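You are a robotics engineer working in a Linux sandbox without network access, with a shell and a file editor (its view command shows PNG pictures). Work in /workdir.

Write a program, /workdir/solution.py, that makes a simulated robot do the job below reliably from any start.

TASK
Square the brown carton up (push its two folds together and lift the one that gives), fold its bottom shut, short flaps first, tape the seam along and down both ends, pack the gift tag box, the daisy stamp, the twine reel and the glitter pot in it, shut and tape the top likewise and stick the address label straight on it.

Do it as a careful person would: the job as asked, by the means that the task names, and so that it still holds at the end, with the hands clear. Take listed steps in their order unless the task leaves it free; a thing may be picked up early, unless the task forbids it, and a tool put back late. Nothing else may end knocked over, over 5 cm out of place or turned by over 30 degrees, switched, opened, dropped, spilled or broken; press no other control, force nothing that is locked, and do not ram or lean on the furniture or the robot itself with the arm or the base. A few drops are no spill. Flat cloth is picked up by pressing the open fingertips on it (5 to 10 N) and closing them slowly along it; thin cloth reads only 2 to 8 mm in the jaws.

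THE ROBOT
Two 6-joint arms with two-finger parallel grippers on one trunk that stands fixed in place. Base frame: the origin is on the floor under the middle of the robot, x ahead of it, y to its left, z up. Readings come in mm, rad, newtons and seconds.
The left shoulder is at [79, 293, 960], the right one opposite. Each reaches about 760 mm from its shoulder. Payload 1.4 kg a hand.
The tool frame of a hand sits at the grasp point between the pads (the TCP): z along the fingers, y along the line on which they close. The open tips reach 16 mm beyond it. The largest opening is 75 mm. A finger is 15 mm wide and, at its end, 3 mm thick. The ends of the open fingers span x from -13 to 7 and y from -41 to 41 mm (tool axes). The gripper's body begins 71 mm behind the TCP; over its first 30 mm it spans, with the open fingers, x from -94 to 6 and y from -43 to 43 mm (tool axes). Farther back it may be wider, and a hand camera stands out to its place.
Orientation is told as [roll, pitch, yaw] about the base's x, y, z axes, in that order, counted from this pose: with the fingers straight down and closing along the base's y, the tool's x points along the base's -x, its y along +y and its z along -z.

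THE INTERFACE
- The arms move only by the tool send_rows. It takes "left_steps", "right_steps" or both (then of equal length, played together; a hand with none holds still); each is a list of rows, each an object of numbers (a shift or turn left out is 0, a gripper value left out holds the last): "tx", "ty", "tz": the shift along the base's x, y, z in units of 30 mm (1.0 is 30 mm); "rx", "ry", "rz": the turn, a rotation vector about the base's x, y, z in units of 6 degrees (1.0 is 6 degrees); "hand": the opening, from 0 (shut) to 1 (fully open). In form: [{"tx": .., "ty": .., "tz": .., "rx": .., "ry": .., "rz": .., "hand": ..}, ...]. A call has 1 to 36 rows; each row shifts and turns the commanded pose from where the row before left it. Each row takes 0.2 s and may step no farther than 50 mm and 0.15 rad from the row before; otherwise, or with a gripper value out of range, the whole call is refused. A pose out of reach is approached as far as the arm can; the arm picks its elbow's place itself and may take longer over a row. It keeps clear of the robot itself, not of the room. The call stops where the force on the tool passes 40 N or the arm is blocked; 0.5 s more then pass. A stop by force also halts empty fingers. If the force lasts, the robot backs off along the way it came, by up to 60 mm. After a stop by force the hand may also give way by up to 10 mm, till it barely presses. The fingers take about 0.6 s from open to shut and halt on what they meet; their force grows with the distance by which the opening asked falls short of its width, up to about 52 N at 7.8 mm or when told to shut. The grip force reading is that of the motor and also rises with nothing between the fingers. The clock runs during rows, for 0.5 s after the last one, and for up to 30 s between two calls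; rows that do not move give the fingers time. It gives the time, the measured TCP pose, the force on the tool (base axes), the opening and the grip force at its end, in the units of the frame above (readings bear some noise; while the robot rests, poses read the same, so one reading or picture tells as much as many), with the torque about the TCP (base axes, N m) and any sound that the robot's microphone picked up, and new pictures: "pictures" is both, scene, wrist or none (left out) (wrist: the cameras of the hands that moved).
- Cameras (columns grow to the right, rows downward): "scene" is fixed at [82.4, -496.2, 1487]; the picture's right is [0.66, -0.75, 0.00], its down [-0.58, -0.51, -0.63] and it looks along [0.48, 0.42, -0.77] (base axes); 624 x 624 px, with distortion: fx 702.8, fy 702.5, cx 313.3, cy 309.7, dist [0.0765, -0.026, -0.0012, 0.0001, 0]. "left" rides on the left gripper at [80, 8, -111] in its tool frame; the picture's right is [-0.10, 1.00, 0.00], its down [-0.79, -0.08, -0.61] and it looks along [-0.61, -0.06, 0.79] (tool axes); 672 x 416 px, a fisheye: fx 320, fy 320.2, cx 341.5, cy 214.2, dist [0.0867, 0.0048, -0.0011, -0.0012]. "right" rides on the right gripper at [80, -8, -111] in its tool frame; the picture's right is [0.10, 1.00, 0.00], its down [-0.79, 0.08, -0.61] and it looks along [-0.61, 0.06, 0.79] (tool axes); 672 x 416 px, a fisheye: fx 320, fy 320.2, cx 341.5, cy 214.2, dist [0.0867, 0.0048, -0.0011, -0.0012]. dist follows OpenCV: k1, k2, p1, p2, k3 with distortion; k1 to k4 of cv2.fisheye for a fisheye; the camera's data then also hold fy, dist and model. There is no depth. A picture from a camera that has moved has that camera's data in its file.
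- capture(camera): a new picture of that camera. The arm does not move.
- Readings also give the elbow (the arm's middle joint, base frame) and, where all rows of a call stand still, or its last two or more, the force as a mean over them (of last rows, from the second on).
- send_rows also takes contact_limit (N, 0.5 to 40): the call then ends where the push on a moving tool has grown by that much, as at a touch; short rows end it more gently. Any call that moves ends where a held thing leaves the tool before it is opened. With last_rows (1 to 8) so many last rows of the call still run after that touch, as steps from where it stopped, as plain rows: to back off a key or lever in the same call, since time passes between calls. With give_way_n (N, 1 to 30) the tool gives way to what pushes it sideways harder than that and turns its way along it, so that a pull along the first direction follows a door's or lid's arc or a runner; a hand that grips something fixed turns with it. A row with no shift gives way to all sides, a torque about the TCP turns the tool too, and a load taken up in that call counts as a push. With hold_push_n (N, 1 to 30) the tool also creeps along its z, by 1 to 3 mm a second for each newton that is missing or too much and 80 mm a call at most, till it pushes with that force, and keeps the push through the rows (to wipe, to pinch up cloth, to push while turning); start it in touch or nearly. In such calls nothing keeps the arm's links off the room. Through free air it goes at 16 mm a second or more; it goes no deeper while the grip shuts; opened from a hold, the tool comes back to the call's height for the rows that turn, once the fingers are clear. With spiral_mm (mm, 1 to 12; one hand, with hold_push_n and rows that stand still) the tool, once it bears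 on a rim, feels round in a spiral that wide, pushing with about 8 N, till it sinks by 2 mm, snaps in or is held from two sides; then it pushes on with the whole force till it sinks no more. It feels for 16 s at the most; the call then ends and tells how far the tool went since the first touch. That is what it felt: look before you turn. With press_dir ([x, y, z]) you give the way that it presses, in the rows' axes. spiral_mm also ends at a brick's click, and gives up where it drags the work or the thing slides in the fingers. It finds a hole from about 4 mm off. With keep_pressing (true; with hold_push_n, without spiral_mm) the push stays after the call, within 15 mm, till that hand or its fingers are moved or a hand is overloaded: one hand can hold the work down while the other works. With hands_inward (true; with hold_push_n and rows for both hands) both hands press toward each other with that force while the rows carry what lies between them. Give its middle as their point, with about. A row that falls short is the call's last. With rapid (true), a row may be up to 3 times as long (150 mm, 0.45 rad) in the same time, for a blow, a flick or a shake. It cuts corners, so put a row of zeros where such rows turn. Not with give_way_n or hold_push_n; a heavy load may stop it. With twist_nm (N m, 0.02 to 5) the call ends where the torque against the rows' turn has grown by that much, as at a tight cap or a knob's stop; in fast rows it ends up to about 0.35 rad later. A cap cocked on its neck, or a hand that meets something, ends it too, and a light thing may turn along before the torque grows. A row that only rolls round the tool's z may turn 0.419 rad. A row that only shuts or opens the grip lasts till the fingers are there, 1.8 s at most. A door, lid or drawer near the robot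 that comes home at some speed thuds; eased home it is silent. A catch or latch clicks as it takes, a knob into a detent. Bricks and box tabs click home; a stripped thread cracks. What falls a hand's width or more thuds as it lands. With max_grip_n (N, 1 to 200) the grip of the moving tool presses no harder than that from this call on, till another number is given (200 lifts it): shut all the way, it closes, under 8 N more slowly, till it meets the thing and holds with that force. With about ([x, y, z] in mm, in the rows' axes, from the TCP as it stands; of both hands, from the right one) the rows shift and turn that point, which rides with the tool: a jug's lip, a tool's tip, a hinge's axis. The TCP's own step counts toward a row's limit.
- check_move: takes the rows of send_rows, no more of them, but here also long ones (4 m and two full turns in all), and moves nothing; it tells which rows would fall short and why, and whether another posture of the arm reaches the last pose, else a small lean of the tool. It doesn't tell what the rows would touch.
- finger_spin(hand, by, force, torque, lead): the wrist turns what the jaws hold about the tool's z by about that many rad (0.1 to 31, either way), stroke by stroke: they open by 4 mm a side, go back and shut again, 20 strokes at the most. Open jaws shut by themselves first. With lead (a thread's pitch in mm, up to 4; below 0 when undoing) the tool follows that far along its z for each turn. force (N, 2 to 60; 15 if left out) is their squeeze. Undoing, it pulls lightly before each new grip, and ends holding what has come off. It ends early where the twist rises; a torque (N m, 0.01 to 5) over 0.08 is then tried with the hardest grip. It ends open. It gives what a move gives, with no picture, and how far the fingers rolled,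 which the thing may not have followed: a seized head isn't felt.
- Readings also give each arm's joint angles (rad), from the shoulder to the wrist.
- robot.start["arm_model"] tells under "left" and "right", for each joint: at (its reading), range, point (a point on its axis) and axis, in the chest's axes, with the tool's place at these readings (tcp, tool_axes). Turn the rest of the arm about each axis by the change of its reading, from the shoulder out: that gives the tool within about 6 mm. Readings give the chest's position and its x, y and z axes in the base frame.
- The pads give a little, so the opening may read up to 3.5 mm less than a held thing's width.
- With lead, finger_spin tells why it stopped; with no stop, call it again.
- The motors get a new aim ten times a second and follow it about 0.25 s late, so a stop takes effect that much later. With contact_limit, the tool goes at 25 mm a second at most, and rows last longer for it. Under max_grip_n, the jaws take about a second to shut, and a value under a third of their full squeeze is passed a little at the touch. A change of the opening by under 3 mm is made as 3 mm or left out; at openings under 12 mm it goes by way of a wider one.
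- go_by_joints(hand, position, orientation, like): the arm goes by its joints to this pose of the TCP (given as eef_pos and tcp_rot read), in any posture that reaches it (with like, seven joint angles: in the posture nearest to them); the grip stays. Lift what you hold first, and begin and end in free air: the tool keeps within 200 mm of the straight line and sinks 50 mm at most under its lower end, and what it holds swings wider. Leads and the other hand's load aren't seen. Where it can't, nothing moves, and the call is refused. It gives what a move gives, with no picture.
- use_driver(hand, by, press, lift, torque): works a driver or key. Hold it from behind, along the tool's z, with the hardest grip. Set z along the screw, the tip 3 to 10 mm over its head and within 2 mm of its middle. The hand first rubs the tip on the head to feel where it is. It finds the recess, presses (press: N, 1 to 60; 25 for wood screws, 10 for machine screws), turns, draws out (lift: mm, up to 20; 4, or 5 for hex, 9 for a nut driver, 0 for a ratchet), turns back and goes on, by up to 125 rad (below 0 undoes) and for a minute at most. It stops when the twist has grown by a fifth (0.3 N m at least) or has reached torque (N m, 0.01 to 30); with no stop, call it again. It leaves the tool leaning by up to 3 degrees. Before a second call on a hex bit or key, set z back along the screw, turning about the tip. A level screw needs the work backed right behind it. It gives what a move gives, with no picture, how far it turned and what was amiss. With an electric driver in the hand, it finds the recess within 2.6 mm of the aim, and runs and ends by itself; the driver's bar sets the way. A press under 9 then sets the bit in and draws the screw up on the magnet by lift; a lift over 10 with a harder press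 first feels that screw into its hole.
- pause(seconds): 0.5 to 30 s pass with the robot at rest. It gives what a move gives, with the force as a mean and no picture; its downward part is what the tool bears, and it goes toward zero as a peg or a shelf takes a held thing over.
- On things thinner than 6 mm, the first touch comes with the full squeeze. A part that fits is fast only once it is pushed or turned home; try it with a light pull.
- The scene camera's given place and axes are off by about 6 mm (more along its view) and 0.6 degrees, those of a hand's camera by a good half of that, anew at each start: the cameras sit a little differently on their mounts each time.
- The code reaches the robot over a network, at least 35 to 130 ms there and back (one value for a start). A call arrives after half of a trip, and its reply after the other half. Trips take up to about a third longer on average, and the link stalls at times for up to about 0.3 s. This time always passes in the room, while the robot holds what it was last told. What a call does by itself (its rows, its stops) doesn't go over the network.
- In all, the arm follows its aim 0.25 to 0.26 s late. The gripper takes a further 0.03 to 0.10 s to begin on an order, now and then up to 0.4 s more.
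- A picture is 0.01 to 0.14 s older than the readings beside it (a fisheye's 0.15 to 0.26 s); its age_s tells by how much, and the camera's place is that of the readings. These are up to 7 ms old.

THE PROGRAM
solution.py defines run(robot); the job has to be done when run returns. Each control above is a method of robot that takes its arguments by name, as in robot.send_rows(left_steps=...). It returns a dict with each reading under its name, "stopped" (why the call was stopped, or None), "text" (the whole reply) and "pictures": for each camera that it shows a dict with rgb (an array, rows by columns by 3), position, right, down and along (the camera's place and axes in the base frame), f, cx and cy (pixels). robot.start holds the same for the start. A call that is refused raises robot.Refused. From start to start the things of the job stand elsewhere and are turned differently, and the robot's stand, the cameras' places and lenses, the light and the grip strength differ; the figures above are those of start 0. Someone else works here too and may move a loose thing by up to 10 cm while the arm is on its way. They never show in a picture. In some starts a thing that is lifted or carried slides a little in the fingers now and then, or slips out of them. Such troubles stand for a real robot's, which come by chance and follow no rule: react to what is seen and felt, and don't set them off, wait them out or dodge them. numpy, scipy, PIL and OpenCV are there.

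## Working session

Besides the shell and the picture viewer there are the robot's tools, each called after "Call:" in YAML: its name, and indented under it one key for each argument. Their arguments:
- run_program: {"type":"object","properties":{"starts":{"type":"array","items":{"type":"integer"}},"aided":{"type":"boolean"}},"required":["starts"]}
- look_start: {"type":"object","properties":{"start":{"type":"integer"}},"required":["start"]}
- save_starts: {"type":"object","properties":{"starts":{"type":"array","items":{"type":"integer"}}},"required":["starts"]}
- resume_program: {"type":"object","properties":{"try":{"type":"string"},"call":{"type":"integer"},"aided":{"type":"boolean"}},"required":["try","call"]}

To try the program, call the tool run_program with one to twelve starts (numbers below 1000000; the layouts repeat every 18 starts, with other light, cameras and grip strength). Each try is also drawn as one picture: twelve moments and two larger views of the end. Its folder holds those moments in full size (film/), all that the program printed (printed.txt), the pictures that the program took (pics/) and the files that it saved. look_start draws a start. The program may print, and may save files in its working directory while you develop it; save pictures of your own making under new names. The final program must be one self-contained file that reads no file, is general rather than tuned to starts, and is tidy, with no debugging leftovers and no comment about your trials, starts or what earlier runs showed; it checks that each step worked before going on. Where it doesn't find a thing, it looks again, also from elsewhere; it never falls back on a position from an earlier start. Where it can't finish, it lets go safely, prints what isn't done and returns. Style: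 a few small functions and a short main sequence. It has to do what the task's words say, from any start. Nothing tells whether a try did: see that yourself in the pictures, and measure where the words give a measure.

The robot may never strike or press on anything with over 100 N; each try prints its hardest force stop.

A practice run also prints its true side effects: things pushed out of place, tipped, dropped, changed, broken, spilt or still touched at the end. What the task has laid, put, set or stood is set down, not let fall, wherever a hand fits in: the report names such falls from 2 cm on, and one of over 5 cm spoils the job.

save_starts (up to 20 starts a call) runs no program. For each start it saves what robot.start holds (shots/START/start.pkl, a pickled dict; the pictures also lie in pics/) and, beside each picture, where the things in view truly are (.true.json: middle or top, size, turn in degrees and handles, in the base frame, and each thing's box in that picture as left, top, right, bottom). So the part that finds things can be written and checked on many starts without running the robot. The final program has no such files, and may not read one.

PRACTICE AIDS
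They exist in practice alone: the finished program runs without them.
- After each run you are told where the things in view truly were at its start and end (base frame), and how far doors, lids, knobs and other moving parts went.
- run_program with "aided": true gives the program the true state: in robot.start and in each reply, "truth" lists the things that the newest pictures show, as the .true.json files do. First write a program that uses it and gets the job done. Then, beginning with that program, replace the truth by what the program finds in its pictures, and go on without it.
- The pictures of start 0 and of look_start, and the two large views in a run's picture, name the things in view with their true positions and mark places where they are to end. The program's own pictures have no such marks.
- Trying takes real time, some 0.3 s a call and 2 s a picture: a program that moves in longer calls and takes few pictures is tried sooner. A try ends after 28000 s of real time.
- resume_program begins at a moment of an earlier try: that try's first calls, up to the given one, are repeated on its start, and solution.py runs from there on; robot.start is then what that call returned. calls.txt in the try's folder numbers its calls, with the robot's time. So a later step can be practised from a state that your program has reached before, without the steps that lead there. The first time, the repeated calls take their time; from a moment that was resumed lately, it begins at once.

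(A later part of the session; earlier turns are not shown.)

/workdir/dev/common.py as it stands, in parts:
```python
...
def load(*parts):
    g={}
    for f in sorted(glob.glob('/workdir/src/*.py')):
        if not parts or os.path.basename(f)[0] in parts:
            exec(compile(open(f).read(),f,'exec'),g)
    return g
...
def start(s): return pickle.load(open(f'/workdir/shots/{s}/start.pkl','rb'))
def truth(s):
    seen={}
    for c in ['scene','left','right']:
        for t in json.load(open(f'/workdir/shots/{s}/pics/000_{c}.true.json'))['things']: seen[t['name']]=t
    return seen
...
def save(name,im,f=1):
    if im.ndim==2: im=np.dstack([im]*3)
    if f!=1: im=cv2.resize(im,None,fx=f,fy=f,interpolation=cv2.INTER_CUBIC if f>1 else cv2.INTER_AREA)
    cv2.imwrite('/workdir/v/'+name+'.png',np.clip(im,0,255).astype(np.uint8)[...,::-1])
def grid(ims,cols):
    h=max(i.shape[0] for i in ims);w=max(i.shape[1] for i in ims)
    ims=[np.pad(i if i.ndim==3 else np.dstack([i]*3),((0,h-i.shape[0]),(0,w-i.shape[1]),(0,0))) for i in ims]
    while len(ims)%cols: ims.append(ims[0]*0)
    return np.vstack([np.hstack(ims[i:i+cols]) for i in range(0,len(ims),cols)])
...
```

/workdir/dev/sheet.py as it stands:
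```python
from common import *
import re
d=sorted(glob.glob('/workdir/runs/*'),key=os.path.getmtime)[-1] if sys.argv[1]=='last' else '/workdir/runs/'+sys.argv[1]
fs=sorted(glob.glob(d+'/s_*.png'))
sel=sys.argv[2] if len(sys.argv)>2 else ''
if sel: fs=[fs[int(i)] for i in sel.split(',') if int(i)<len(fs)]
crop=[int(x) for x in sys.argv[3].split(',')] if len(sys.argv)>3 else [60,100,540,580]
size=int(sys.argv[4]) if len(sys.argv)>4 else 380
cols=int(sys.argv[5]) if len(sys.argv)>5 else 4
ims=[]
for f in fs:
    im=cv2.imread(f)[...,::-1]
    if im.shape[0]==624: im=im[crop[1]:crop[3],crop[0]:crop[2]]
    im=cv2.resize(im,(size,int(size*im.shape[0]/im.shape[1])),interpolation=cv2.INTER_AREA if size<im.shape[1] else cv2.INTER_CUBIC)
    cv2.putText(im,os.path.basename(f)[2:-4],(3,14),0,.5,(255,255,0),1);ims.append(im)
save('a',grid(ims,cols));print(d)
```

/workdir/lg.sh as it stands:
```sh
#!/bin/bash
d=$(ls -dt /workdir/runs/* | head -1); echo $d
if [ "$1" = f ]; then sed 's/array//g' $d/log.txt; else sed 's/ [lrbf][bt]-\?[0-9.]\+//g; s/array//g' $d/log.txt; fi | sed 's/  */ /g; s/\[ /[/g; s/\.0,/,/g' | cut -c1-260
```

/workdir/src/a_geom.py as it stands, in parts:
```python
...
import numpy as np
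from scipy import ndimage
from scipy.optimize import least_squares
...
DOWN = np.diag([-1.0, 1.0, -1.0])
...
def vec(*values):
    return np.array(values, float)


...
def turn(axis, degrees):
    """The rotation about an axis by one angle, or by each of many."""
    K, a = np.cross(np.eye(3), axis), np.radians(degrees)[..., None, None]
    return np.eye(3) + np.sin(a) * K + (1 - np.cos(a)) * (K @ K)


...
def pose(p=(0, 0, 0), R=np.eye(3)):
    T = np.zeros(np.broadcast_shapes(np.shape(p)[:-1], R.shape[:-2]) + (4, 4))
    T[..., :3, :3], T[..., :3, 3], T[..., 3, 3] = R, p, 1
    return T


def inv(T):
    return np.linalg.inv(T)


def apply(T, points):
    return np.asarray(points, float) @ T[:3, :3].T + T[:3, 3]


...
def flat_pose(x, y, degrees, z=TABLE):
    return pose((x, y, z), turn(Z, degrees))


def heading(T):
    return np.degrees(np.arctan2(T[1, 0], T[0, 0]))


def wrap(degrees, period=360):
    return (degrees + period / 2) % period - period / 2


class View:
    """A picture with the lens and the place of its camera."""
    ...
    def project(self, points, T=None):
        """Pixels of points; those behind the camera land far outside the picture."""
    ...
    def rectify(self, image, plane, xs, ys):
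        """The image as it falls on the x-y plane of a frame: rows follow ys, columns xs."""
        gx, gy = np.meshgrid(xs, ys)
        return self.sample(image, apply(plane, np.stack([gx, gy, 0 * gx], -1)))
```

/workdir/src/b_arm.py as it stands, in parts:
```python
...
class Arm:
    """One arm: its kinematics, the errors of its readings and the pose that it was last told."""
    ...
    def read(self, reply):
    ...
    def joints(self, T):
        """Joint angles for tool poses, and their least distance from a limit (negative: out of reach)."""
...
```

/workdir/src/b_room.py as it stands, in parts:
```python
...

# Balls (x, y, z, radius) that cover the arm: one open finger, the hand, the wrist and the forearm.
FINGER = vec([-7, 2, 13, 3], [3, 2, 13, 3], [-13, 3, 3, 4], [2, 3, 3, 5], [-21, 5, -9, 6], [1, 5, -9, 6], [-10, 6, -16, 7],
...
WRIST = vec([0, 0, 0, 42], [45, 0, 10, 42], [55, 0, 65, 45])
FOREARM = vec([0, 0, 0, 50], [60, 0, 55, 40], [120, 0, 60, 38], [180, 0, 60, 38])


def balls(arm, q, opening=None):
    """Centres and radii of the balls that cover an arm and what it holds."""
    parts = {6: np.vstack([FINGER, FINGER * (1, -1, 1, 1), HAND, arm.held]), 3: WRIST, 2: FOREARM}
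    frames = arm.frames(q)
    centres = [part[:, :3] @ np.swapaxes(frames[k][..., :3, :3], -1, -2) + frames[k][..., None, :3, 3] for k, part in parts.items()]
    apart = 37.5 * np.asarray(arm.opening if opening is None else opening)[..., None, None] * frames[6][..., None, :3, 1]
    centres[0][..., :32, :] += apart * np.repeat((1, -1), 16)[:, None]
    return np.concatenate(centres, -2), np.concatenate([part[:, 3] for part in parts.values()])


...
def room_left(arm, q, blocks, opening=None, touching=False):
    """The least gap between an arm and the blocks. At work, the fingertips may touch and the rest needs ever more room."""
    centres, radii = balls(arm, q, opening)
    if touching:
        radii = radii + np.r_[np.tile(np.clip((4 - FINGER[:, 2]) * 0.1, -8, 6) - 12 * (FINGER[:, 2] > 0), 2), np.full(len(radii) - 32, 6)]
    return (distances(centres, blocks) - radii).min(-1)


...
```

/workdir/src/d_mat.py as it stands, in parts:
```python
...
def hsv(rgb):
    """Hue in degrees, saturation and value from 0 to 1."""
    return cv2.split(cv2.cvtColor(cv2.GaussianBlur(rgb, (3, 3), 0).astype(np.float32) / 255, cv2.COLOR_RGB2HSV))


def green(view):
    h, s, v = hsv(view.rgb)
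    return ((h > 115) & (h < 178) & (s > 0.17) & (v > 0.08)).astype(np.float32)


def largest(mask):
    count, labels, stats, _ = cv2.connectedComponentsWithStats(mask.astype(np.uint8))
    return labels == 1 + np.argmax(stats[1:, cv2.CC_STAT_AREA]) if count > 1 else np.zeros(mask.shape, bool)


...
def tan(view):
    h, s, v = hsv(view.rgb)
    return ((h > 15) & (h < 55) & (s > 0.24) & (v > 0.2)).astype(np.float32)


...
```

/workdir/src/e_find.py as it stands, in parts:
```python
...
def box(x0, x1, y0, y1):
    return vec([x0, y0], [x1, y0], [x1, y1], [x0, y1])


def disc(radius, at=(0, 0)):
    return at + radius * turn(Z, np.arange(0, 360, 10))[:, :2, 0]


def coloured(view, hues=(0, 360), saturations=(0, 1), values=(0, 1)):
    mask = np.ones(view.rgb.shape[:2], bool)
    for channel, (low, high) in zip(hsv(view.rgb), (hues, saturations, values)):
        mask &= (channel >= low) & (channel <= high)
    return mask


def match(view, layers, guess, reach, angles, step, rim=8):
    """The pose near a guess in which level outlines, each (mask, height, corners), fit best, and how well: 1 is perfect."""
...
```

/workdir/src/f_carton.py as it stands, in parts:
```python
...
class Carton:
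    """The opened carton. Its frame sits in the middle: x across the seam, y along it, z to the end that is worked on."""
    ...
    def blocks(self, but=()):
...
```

View /workdir/v/a.png

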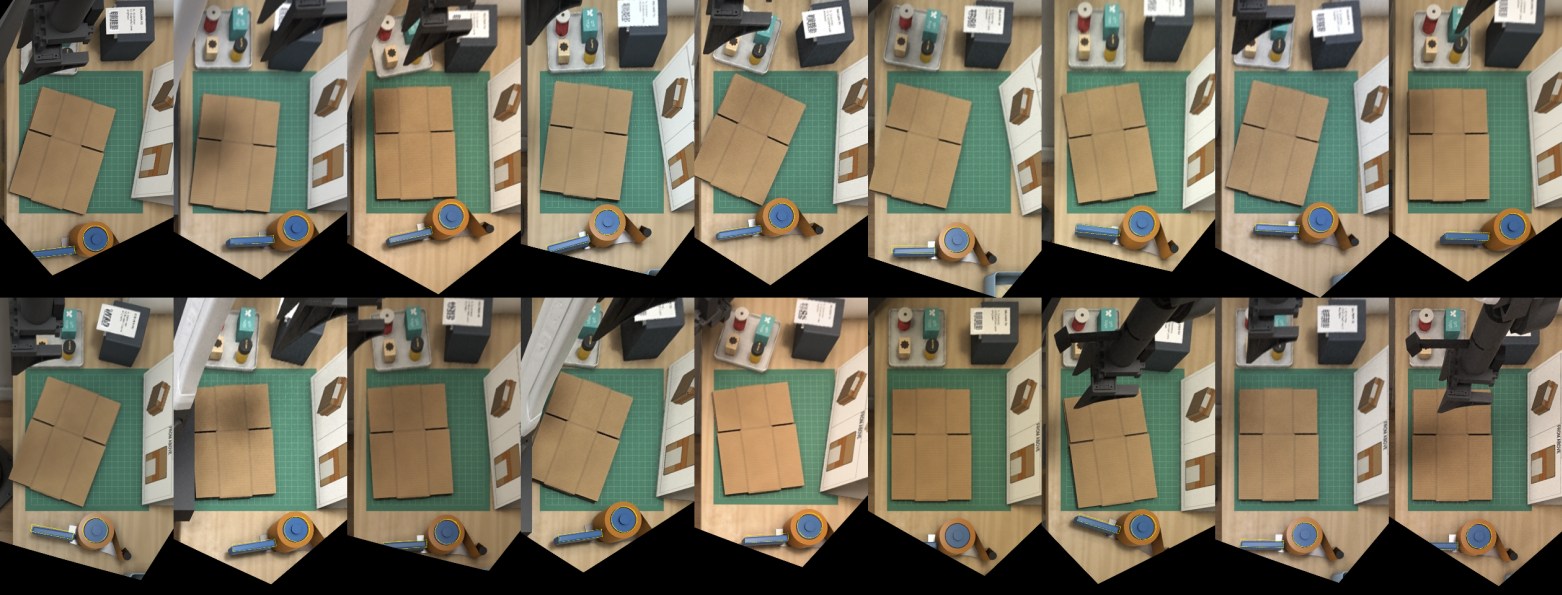

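```bash
cd /workdir; cat >> src/e_find.py <<'E'


def gun_layers(view):
    blue, orange = coloured(view, (195, 290), (0.1, 1), (0.12, 1)), coloured(view, (12, 45), (0.55, 1), (0.25, 1))
    return [(blue, 27, disc(37, (37, 12))), (blue, 14, box(-153, -20, -28, -4)), (blue | orange, 10, disc(56, (37, 12)))]


def label_layers(view):
    value = hsv(view.rgb)[2]
    return [(cv2.morphologyEx(np.uint8(coloured(view, saturations=(0, 0.3), values=(0.5, 1))), cv2.MORPH_CLOSE, np.ones((7, 7))) > 0, 0, box(-57, 57, -38, 38))]


def tray_layers(view):
    return [(~(tan(view) > 0) & ~(green(view) > 0), 6, box(-90, 90, -90, 90))]


def flat_layers(view):
    return [(green(view) == 0, 4, vec([-127, 100], [-51, 100], [-51, 105], [51, 105], [51, 100], [127, 100], [127, -250], [51, -250], [51, -255], [-51, -255],
                                      [-51, -250], [-127, -250]) + (0, 75))]


def find_leaflet(view, mat):
    """The frame of the leaflet's lower edge."""
    xs, ys = np.arange(90, 300, 2.0), np.arange(-120, 160, 5.0)
    white = view.rectify(coloured(view, saturations=(0, 0.22), values=(0.4, 1)).astype(np.float32), mat, xs, ys)
    edge = xs[np.argmax(cv2.blur(white, (5, 1)) > 0.7, axis=1)] - 3
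    slope, place = stats.siegelslopes(edge, ys)
    return mat @ flat_pose(place, 0, -np.degrees(np.arctan(slope)), 0)
E
sed -i 's/^from scipy import ndimage/from scipy import ndimage, stats/' src/a_geom.py; sed -i 's/count, labels, stats, _ = cv2.connectedComponentsWithStats/count, labels, sizes, _ = cv2.connectedComponentsWithStats/; s/np.argmax(stats\[1:/np.argmax(sizes[1:/' src/d_mat.py
cat > dev/t33.py <<'E'
from common import *
g=load();g['note']=lambda *a:None;globals().update(g)
mats=pickle.load(open('mats.pkl','rb'));ims=[];out={}
for s in range(18):
    m,T=mats[s];v=View(start(s)['pictures']['scene'],T);tr=truth(s)
    im2=v.rgb.copy();line=f'{s:2d}';o=out[s]={'mat':m}
    for name,lay,guess,reach,ang,step,key in (('gun',gun_layers,(0,-320,29),140,np.arange(-45,46,3),3,''),('label',label_layers,(80,310,75),120,np.arange(-30,31,2),2,'address label'),
        ('tray',tray_layers,(-100,320,0),100,np.arange(-30,31,2),3,'picking tray'),('flat',flat_layers,(-55,-15,0),120,np.arange(-40,41,1),2,'brown carton')):
        L=lay(v);G,sc=match(v,L,m@pose(guess),reach,ang,step)
        if name=='flat': G=G@pose(75*Y)
        o[name]=G;Gm=inv(m)@G
        line+=' | %s %4.0f %4.0f %3.0f %.2f'%(name,*Gm[:2,3],heading(Gm),sc)
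        if key in tr: line+=' (%3.0f %3.0f %3.0f)'%(*(G[:2,3]-tr[key]['centre'][:2]),wrap(heading(G)-tr[key]['yaw']-90,180))
        if name=='flat': G=G@pose(-75*Y)
        for _,h,c in L: cv2.polylines(im2,[np.int32(v.project(apply(G,np.c_[c,[h]*len(c)])))],True,(255,255,0))
    F=o['leaflet']=find_leaflet(v,m);cv2.polylines(im2,[np.int32(v.project(apply(F,[(0,-200,0),(0,200,0)])))],True,(255,0,0),2)
    print(line,'leaf',(inv(m)@F)[0,3].round(),heading(inv(m)@F).round())
    xs,ys=np.arange(-260,300,2.),np.arange(-420,460,2.)
    ims.append(v.rectify(im2,m,xs,ys)[::-1])
pickle.dump(out,open('layouts.pkl','wb'))
save('a',grid(ims,9),0.62)
E
cd dev; time python3 t33.py
```

```text
 0 | gun  -26 -329   6 0.62 | label   85  320   2 0.92 ( -4 -13  -0) | tray -103  305  -2 0.68 ( -2 -14  -0) | flat  -39   43 -16 0.87 leaf 192.0 -10.0
 1 | gun   50 -314   3 0.68 | label  191  192 -25 0.37 (116 -103 -20) | tray -102  314  -1 0.60 ( -2 -12  -1) | flat  -55   37  -5 0.86 ( -3  -2   2) leaf 173.0 -1.0
 2 | gun    3 -282  12 0.61 | label  159  345   1 0.48 ( 86  65   1) | tray -196  375  23 0.53 (-97  74  12) | flat  -50   70   3 0.85 (  4   5   1) leaf 194.0 1.0
 3 | gun  -31 -310  16 0.57 | label   80  297   1 0.55 ( 10  -1   0) | tray  -84  309   2 0.65 ( 11  -1  -1) | flat  -39   74  -7 0.92 (  9   2   1) leaf 190.0 8.0
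 4 | gun  -50 -271   9 0.65 | label   96  300   9 0.65 ( 15  -7   0) | tray  -94  321 -18 0.53 ( 15  -6  -1) | flat  -58   75 -24 0.83 leaf 193.0 -3.0
 5 | gun  -30 -345   3 0.60 | label   76  298  -5 0.74 (  2  -4  -1) | tray -109  323 -11 0.55 (  2  -4   0) | flat  -73   59 -14 0.81 (  0  -1   0) leaf 191.0 11.0
 6 | gun   -2 -303  -5 0.60 | label   90  315  -1 0.66 ( -7   7   0) | tray  -85  312  -1 0.50 ( -6  -2  -0) | flat  -57   65  10 0.82 ( -2   9   1) leaf 198.0 -2.0
 7 | gun   10 -285  -2 0.68 | label   73  290   5 0.55 ( 13   1  -0) | tray -103  321  -6 0.62 ( 14  -2  -2) | flat  -43   66 -14 0.86 leaf 196.0 3.0
 8 | gun   44 -314  -0 0.64 | label   74  299  -3 0.73 ( -4   1   0) | tray  -91  311  -1 0.50 ( -1  -3  -1) | flat  -72   62   2 0.79 (  0   3   2) leaf 192.0 3.0
 9 | gun   -4 -308  -9 0.56 | label   92  310 -13 0.91 ( -1   2   1) | tray -154  316  -0 0.62 (-70  -2  -0) | flat  -25   62 -20 0.86 (  1   4   0) leaf 198.0 -1.0
10 | gun   56 -330   9 0.63 | label  -19  279   4 0.10 (-111 -44  18) | tray -178  412 -24 0.58 (-99  91 -19) | flat  -77   66   4 0.81 ( -3  -9   1) leaf 188.0 3.0
11 | gun    2 -335   3 0.59 | label   78  308  -4 0.87 ( -6  -8  -0) | tray  -90  310   7 0.47 ( -4 -10   0) | flat  -65   66   4 0.84 ( -4  -7  -0) leaf 195.0 5.0
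12 | gun  -17 -299   8 0.60 | label  199  340   5 0.46 (128  23  -1) | tray -170  312  -0 0.55 (-55 -12   6) | flat  -53   77 -19 0.79 ( 17  -0   0) leaf 191.0 -5.0
13 | gun   38 -310   3 0.64 | label   80  315  -7 0.72 ( 16 -41   3) | tray -197  419   1 0.37 (-124 -41  19) | flat  -71   76   9 0.81 ( 11 -19   3) leaf 164.0 -8.0
14 | gun  -29 -332   1 0.47 | label   94  300   0 0.95 (  8  -6  -0) | tray -105  312   0 0.36 ( 13 -10  -0) | flat  -59   57   1 0.88 (  5  -4   0) leaf 185.0 0.0
15 | gun  -15 -291 -16 0.67 | label   73  283  -5 0.31 ( -2   0  -0) | tray  -33  221   8 0.52 ( 68 -98   8) | flat  -54   43   8 0.85 ( -3   1   0) leaf 187.0 -0.0
16 | gun  -29 -332   0 0.62 | label   93  301  -1 0.75 (-13   1  -1) | tray -103  314   0 0.69 (-10  -6   0) | flat  -59   57   0 0.91 (-11   2   1) leaf 185.0 0.0
17 | gun  -30 -332  -0 0.56 | label   13  402 -18 0.46 (-83 113 -18) | tray  -13  246  21 0.54 ( 93 -64  22) | flat  -59   55   0 0.89 (  4  10   1) leaf 185.0 -0.0
real	0m8.827s
user	0m8.593s
sys	0m0.529s
```

View /workdir/v/a.png

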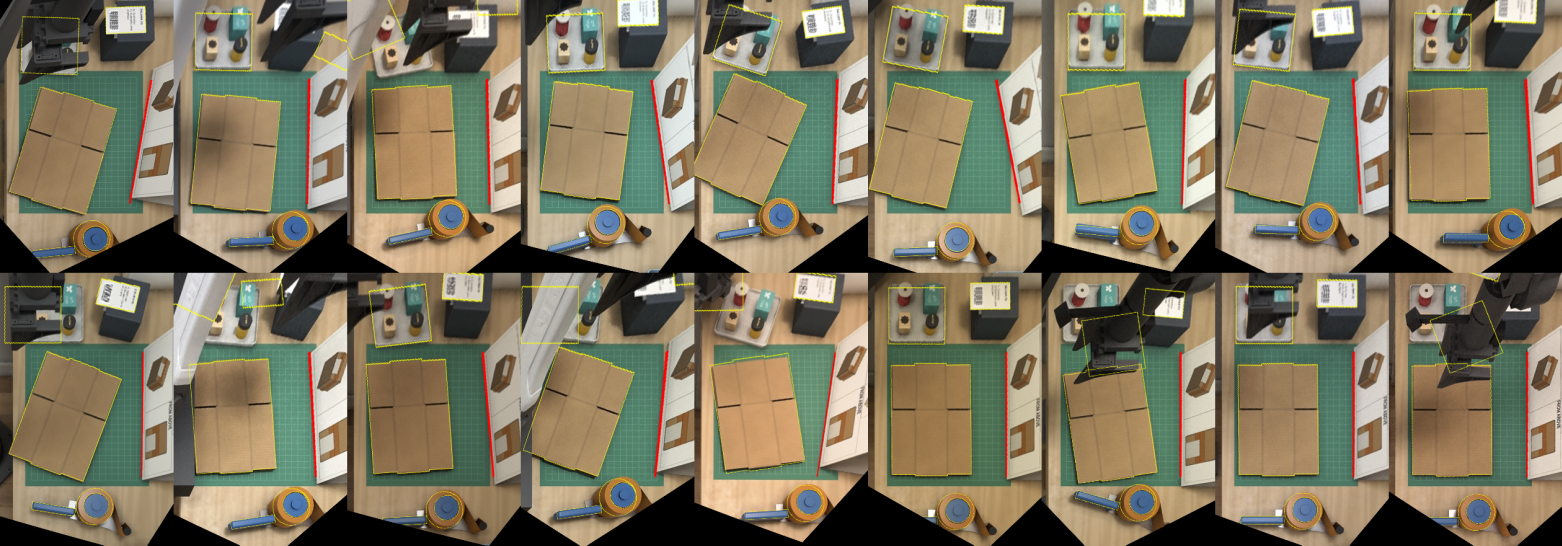

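```bash
cd /workdir; grep -h "half\|^\[[0-9]*\] up\|pinched\|both" runs/040_start16/log.txt | cut -c1-150; python3 - <<'E'
s=open('/workdir/src/b_room.py').read()
s=s.replace('''FOREARM = vec([0, 0, 0, 50], [60, 0, 55, 40], [120, 0, 60, 38], [180, 0, 60, 38])''','''FOREARM = vec([0, 0, 0, 50], [60, 0, 55, 40], [120, 0, 60, 38], [180, 0, 60, 38])
UPPER_ARM = vec([0, 0, 70, 45], [0, 0, 135, 45], [0, 0, 200, 45])''').replace('3: WRIST, 2: FOREARM}','3: WRIST, 2: FOREARM, 1: UPPER_ARM}').replace("the wrist and the forearm.","the wrist and the two long links.")
open('/workdir/src/b_room.py','w').write(s)
E
cat > dev/t34.py <<'E'
from common import *
g=load();g['note']=lambda *a:None;globals().update(g)
L,R=Arm('left'),Arm('right')
O=(turn(Z,np.arange(0,360,7.5))[:,None]@turn(Y,np.arange(-30,31,2.5))@DOWN).reshape(-1,3,3)
for arm,spot in ((L,(410,-100,50)),(L,(400,0,-30))):
  c=Carton(flat_pose(*spot,793));
  for k in c.folds:
    if k[2]<0:c.folds[k]=90
  bl=c.blocks()
  for z in (785,795,805,815):
    print(arm.side,spot,z)
    for x in (-50,-35,-15,0):
        row=''
        for y in range(-80,81,20):
            T=pose(apply(c.T,(x,y,z-793)),O);q,m=arm.joints(T);ok=m>0.08
            gp=room_left(arm,q[ok],bl,0.7);row+='%4.0f'%gp.max()
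        print('%4d'%x,row)
E
cd dev; python3 t34.py
```

```text
[82] pinched ([416.0, -172.0, 781.0], -91.0, 20) bb-14 rb-0 fb0 lb0 bt-0 rt1 bw163 rw17 lw17 | L [ 341.8 -291.8  864.9] [ 1.2 -3.6 -1.1] R [ 257.9 -42
[84] half ([219.0, -92.0, 834.0], -75.0, 49) bb-9 rb-0 fb0 lb0 bt-0 rt1 ft3 bw144 lw36 | L [ 248.7 -183.6  966.6] [ 1.2 -8.   0.6] R [ 257.9 -425.8 10
[86] up ([297.0, -69.0, 866.0], -75.0, 90) bb10 rb-6 fb0 lb0 bt-0 rt1 bw142 rw38 lw38 | L [ 397.3 -138.2  953.5] [-3.7  4.   1.5] R [ 257.9 -425.8 101
[98] both ([299.0, -71.0, 866.0], -74.0, 90) lb1 rb0 fb0 bb0 lt-1 rt1 lw36 rw36 bw144 | L [330.2 -19.4 953.6] [ 0.5 -1.9  4.3] R [ 386.6 -228.3  960.4
left (410, -100, 50) 785Traceback (most recent call last):
  File "/workdir/dev/t34.py", line 16, in <module>
    gp=room_left(arm,q[ok],bl,0.7);row+='%4.0f'%gp.max()
                                                ~~~~~~^^
    return umr_maximum(a, axis, None, out, keepdims, initial, where)
ValueError: zero-size array to reduction operation maximum which has no identity
```

```bash
cd /workdir; ls; wc -l src/*.py dev/*.py; cat build.sh go.sh; cat src/a_geom.py src/b_arm.py
```

```text
__pycache__
build.sh
dev
go.sh
lg.sh
pics
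runs
shots
solution.py
src
start0
truthtab.py
v
   120 src/a_geom.py
   151 src/b_arm.py
   111 src/b_room.py
   139 src/c_rig.py
   161 src/d_mat.py
    58 src/e_cal.py
    65 src/e_find.py
   250 src/f_carton.py
    78 src/g_gun.py
    31 dev/common.py
    28 dev/e1.py
    18 dev/e2.py
    13 dev/e3.py
    12 dev/e4.py
    26 dev/e5.py
    20 dev/e6.py
    29 dev/e_cal.py
    58 dev/fake.py
   132 dev/harness.py
     9 dev/kfit.py
    16 dev/sheet.py
    14 dev/t1.py
    25 dev/t10.py
    18 dev/t11.py
     9 dev/t12.py
    12 dev/t13.py
    11 dev/t14.py
    16 dev/t15.py
    24 dev/t16.py
    27 dev/t17.py
    13 dev/t18.py
    13 dev/t19.py
    17 dev/t2.py
     7 dev/t20.py
    16 dev/t21.py
    16 dev/t22.py
    17 dev/t23.py
    15 dev/t3.py
    16 dev/t30.py
     5 dev/t31.py
    30 dev/t32.py
    21 dev/t33.py
    17 dev/t34.py
     7 dev/t4.py
    17 dev/t5.py
    20 dev/t6.py
    40 dev/t7.py
    17 dev/t8.py
    28 dev/t9.py
  2013 total
#!/bin/bash
# usage: build.sh experiment [checkpoint file]
cd /workdir; cat src/[a-y]*.py dev/harness.py $1 > solution.py
if [ -n "$2" ]; then echo "CK = '$(base64 -w0 $2)'" >> solution.py; grep "CHECKPOINT $(basename $2 .pkl | cut -c4-) " $(dirname $2)/log.txt; else echo "CK = ''" >> solution.py; fi
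python3 -m py_compile solution.py
#!/bin/bash
# log of the last run, and its snapshots as one sheet
cd /workdir; d=$(ls -dt runs/*|head -1); grep -c "OUT OF" $d/log.txt; ./lg.sh ${F:-f} | grep -v "${V:-choose\|pair\|OUT OF}" | tail -${N:-60}; tail -3 $d/printed.txt
cd dev; python3 sheet.py last "$1" ${2:-60,100,540,580} ${3:-300} ${4:-4} >/dev/null 2>&1 || python3 -c "
import cv2,numpy as np;cv2.imwrite('/workdir/v/a.png',np.zeros((8,8,3),np.uint8))"
import itertools

import cv2
import numpy as np
from scipy import ndimage, stats
from scipy.optimize import least_squares
from scipy.spatial.transform import Rotation

TABLE = 740.0
X, Y, Z = np.eye(3)
DOWN = np.diag([-1.0, 1.0, -1.0])


class Trouble(Exception):
    """A step could not be done."""


# ---------------------------------------------------------------- geometry

def vec(*values):
    return np.array(values, float)


def unit(v):
    return v / np.linalg.norm(v, axis=-1, keepdims=True)


def turn(axis, degrees):
    """The rotation about an axis by one angle, or by each of many."""
    K, a = np.cross(np.eye(3), axis), np.radians(degrees)[..., None, None]
    return np.eye(3) + np.sin(a) * K + (1 - np.cos(a)) * (K @ K)


def rotvec(R):
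    return Rotation.from_matrix(R).as_rotvec()


def pose(p=(0, 0, 0), R=np.eye(3)):
    T = np.zeros(np.broadcast_shapes(np.shape(p)[:-1], R.shape[:-2]) + (4, 4))
    T[..., :3, :3], T[..., :3, 3], T[..., 3, 3] = R, p, 1
    return T


def inv(T):
    return np.linalg.inv(T)


def apply(T, points):
    return np.asarray(points, float) @ T[:3, :3].T + T[:3, 3]


def nudge(six):
    """The small motion given by a shift (mm) and a rotation vector (rad)."""
    return pose(six[:3], Rotation.from_rotvec(six[3:6]).as_matrix())


def flat_pose(x, y, degrees, z=TABLE):
    return pose((x, y, z), turn(Z, degrees))


def heading(T):
    return np.degrees(np.arctan2(T[1, 0], T[0, 0]))


def wrap(degrees, period=360):
    return (degrees + period / 2) % period - period / 2


class View:
    """A picture with the lens and the place of its camera."""

    def __init__(self, picture, T=None):
        self.rgb = picture["rgb"]
        self.focal = vec(picture["f"], picture["fy"])
        self.centre = vec(picture["cx"], picture["cy"])
        self.dist = np.array(picture["dist"], float)
        self.fisheye = picture["model"] == "fisheye"
        axes = np.column_stack([picture[k] for k in ("right", "down", "along")])
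        self.told = pose(picture["position"], Rotation.from_matrix(axes).as_matrix())
        self.T = self.told if T is None else T

    def project(self, points, T=None):
        """Pixels of points; those behind the camera land far outside the picture."""
        p = apply(inv(self.T if T is None else T), points)
        x, y, z = p[..., 0], p[..., 1], p[..., 2]
        k = self.dist
        if self.fisheye:
            r = np.hypot(x, y) + 1e-9
            a = np.arctan2(r, z)
            s = a * (1 + k[0] * a**2 + k[1] * a**4 + k[2] * a**6 + k[3] * a**8) / r
            u, v, seen = x * s, y * s, a < 1.35
        else:
            x, y = x / np.maximum(z, 1), y / np.maximum(z, 1)
            r2 = x * x + y * y
            s = 1 + k[0] * r2 + k[1] * r2**2 + k[4] * r2**3
            u = x * s + 2 * k[2] * x * y + k[3] * (r2 + 2 * x * x)
            v = y * s + k[2] * (r2 + 2 * y * y) + 2 * k[3] * x * y
            seen = r2 < 1.2
        return np.where(seen[..., None], np.stack([u, v], -1) * self.focal + self.centre, -9999.0)

    def rays(self, pixels):
        K = vec(self.focal[0], 0, self.centre[0], 0, self.focal[1], self.centre[1], 0, 0, 1).reshape(3, 3)
        undistort = cv2.fisheye.undistortPoints if self.fisheye else cv2.undistortPoints
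        xy = undistort(np.asarray(pixels, float).reshape(-1, 1, 2), K, self.dist).reshape(-1, 2)
        return unit(np.column_stack([xy, np.ones(len(xy))])) @ self.T[:3, :3].T

    def at_height(self, pixels, z):
        d = self.rays(pixels)
        return self.T[:3, 3] + d * ((z - self.T[2, 3]) / d[:, 2:])

    def sample(self, image, points, T=None):
        px = self.project(points, T).astype(np.float32)
        px = px.reshape(px.shape[0], -1, 2)
        out = cv2.remap(image, px[..., 0], px[..., 1], cv2.INTER_LINEAR)
        return out.reshape(np.shape(points)[:-1] + image.shape[2:])

    def rectify(self, image, plane, xs, ys):
        """The image as it falls on the x-y plane of a frame: rows follow ys, columns xs."""
        gx, gy = np.meshgrid(xs, ys)
        return self.sample(image, apply(plane, np.stack([gx, gy, 0 * gx], -1)))


# ---------------------------------------------------------------- arms

LINKS = vec([0, 0, 0], [20, 0, 0], [0, 0, 264], [245, 0, 60], [74, 0, 0], [0, 0, 0])
AXES = vec(Z, Y, Y, Y, Z, X)
FLANGE = pose((166.3, 0, -44), vec([0, 0, 1], [0, 1, 0], [-1, 0, 0]))
LOW = vec(-2.5, -1.536, -1.536, -1.536, -1.536, -2.06)
HIGH = vec(2.5, 2.06, 1.483, 1.536, 1.536, 2.06)
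MASSES = vec(0, 1.3, 0.9, 0.46, 0.35, 0.8)
CENTRES = vec([0, 0, 0], [0, 0, 132], [125, 0, 55], [60, 0, 0], [10, 0, 0], [80, 0, 0])
SAG = np.radians([0.07, 0.07, 0.06, 0.3, 0.45, 0.45])
STIFFNESS = vec(80, 80, 80, 10, 10, 10)
FRICTION = np.radians([0.22, 0.55, 0.4, 0.4, 0.35, 0.35])
TIP = vec(-3, 0, 16)
# Spread of an arm's unknowns: joint offsets, camera mount, stand, sag.
SPREAD = np.r_[np.radians([0.4, 0.4, 0.4, 2.5, 2.5, 2.5]), [2.5] * 3, [0.005] * 3, 15, 15, 3, 0.001, 0.001, 0.006, SAG * 0.3]


class Arm:
    """One arm: its kinematics, the errors of its readings and the pose that it was last told."""

    def __init__(self, side):
        self.side = side
        self.sign = 1 if side == "right" else -1
        self.base = vec(60, -300 * self.sign, 960)
        self.aim = None
        self.opening = 1.0
        self.errors = np.zeros(len(SPREAD))
        self.goal, self.push, self.point = None, np.zeros(3), TIP
        self.weight, self.weight_at = 0.0, TIP
        self.slack = np.zeros(6)
        self.held = np.zeros((0, 4))

    def read(self, reply):
        def get(name):
            return np.array(reply[f"{self.side}_{name}"], float)

        self.reading = pose(get("eef_pos"), Rotation.from_euler("xyz", get("tcp_rot")).as_matrix() @ DOWN)
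        self.force, self.width = get("wrist_force"), float(get("gripper_width"))
        q = get("joint angles")
        self.q = vec(self.sign * q[0], q[1], q[3] - np.pi / 2, q[4], self.sign * (np.pi / 2 - q[5]), self.sign * q[6])
        if self.aim is None:
            self.aim = self.goal = self.reading
            self.wanted = self.q

    def frames(self, q):
        """The poses of the six links and of the tool."""
        out = [pose(self.base)]
        for k in range(6):
            out.append(out[-1] @ pose(LINKS[k], turn(AXES[k], np.degrees(q[..., k]))))
        return out[1:] + [out[-1] @ FLANGE]

    def joints(self, T):
        """Joint angles for tool poses, and their least distance from a limit (negative: out of reach)."""
        W = T @ inv(FLANGE)
        x, y, z = np.moveaxis(W[..., :3, 3] - self.base, -1, 0)
        yaw = np.arctan2(y, x)
        R = turn(Z, -np.degrees(yaw)) @ W[..., :3, :3]
        swing = np.arcsin(np.clip(R[..., 1, 0], -1, 1))
        pitch = (np.arctan2(-R[..., 2, 0], R[..., 0, 0]) + np.pi / 2) % (2 * np.pi) - np.pi / 2
        roll = np.arctan2(-R[..., 1, 2], R[..., 1, 1])
        r, h = np.hypot(x, y) - 20 - 74 * np.cos(pitch), z + 74 * np.sin(pitch)
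        upper, fore, span = 264.0, np.hypot(245, 60), np.hypot(r, h)
        bend = np.arccos(np.clip((span**2 - upper**2 - fore**2) / (2 * upper * fore), -1, 1))
        shoulder = np.arctan2(r, h) - np.arctan2(fore * np.sin(bend), upper + fore * np.cos(bend))
        elbow = bend - np.arctan2(245, 60)
        q = np.stack([yaw, shoulder, elbow, pitch - shoulder - elbow, swing, roll], -1)
        low, high = LOW + np.maximum(self.errors[:6], 0), HIGH + np.minimum(self.errors[:6], 0)
        return q, np.minimum(np.minimum(q - low, high - q).min(-1), (upper + fore - 2 - span) / 100)

    def weight_torques(self, q):
        frames = np.array(self.frames(q)[:6])
        centres = np.einsum("nij,nj->ni", frames[:, :3, :3], CENTRES) + frames[:, :3, 3]
        outer = np.triu(np.ones((6, 6))) * MASSES
        moments = outer @ centres - outer.sum(1)[:, None] * frames[:, :3, 3]
        return np.einsum("ni,nij,nj->n", np.cross(moments, -0.00981 * Z), frames[:, :3, :3], AXES)

    def true(self, told=None, errors=None):
        """Where the tool really is when it reads the pose told."""
        e = self.errors if errors is None else errors
        q = self.joints(self.reading if told is None else told)[0]
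        T = self.frames(q + e[:6] + (SAG + e[18:]) * self.weight_torques(q))[-1]
        return pose(self.base) @ nudge(e[12:18]) @ pose(-self.base) @ T

    def told(self, T):
        """The reading at which the tool really has the pose T."""
        told = T
        for _ in range(3):
            told = told @ inv(self.true(told)) @ T
        return told

    def torques(self, q):
        """The joint torques (N m) that the push and the thing held ask for."""
        frames = np.array(self.frames(q))
        axes = np.einsum("nij,nj->ni", frames[:6, :3, :3], AXES)
        loads = (self.point, self.push), (self.weight_at, self.weight * Z)
        return sum((np.cross(apply(frames[6], at) - frames[:6, :3, 3], force) * axes).sum(1) for at, force in loads) / 1000

    def command(self, T, push):
        """The pose to tell, so that the soft joints bring the tool to T and it pushes there with this force."""
        q = self.joints(self.told(T))[0]
        self.slack = np.clip(self.slack + 4 * (q - self.wanted), -FRICTION, FRICTION)
        self.goal, self.push, self.wanted = T, push, q
        return self.frames(q + self.slack + self.torques(q) * (1 / STIFFNESS + SAG))[-1]

    def accept(self):
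        """Takes the place at which the hand has come to rest in free air as the one that was asked for."""
        self.goal, self.push = self.now(), np.zeros(3)
        self.wanted = self.joints(self.told(self.goal))[0]
        self.aim = self.command(self.goal, self.push)

    def now(self):
        """Where the tool really is, with the give of the links under its load."""
        return self.true(self.frames(self.q - SAG * self.torques(self.q))[-1])

    def lag(self):
        """How far the working point is short of its goal, and the further push that would take it there."""
        frames = np.array(self.frames(self.q))
        axes = np.einsum("nij,nj->ni", frames[:6, :3, :3], AXES)
        levers = np.cross(axes, apply(frames[6], self.point) - frames[:6, :3, 3])
        short = apply(self.goal, self.point) - apply(self.now(), self.point)
        return short, np.linalg.solve(levers.T * (1 / STIFFNESS + SAG) @ levers / 1000 + np.eye(3), short)

    def camera(self, view, reading, errors=None):
        e = self.errors if errors is None else errors
        return self.true(reading, e) @ inv(reading) @ view.told @ nudge(e[6:12])

    def margin(self, T):
        return self.joints(T)[1]

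    def bearing(self, p):
        return np.degrees(np.arctan2(p[1] - self.base[1], p[0] - self.base[0]))


def facing(along, camera_side):
    """The tool's axes with the fingers along one direction and the camera on the given side."""
    z = unit(vec(*along))
    x = unit(camera_side - z * (z @ camera_side))
    return np.column_stack([x, np.cross(z, x), z])


def tip_at(point, R):
    return pose(point - R @ TIP, R)


def touch(points, normals, R):
    """Poses in which the end of the shut fingers lies on surfaces, and how steeply the fingers' sides rise from them."""
    x, y, z = np.moveaxis(np.einsum("...ij,...i->...j", R, normals), -1, 0)
    corner = np.stack([10 * np.tanh(5 * x), 3 * np.tanh(5 * y), 0 * z], -1)
    return tip_at(points + np.einsum("...ij,...j->...i", R, corner), R), -z - 0.75 * np.maximum(x, 0) - 0.2 * np.abs(y)
```

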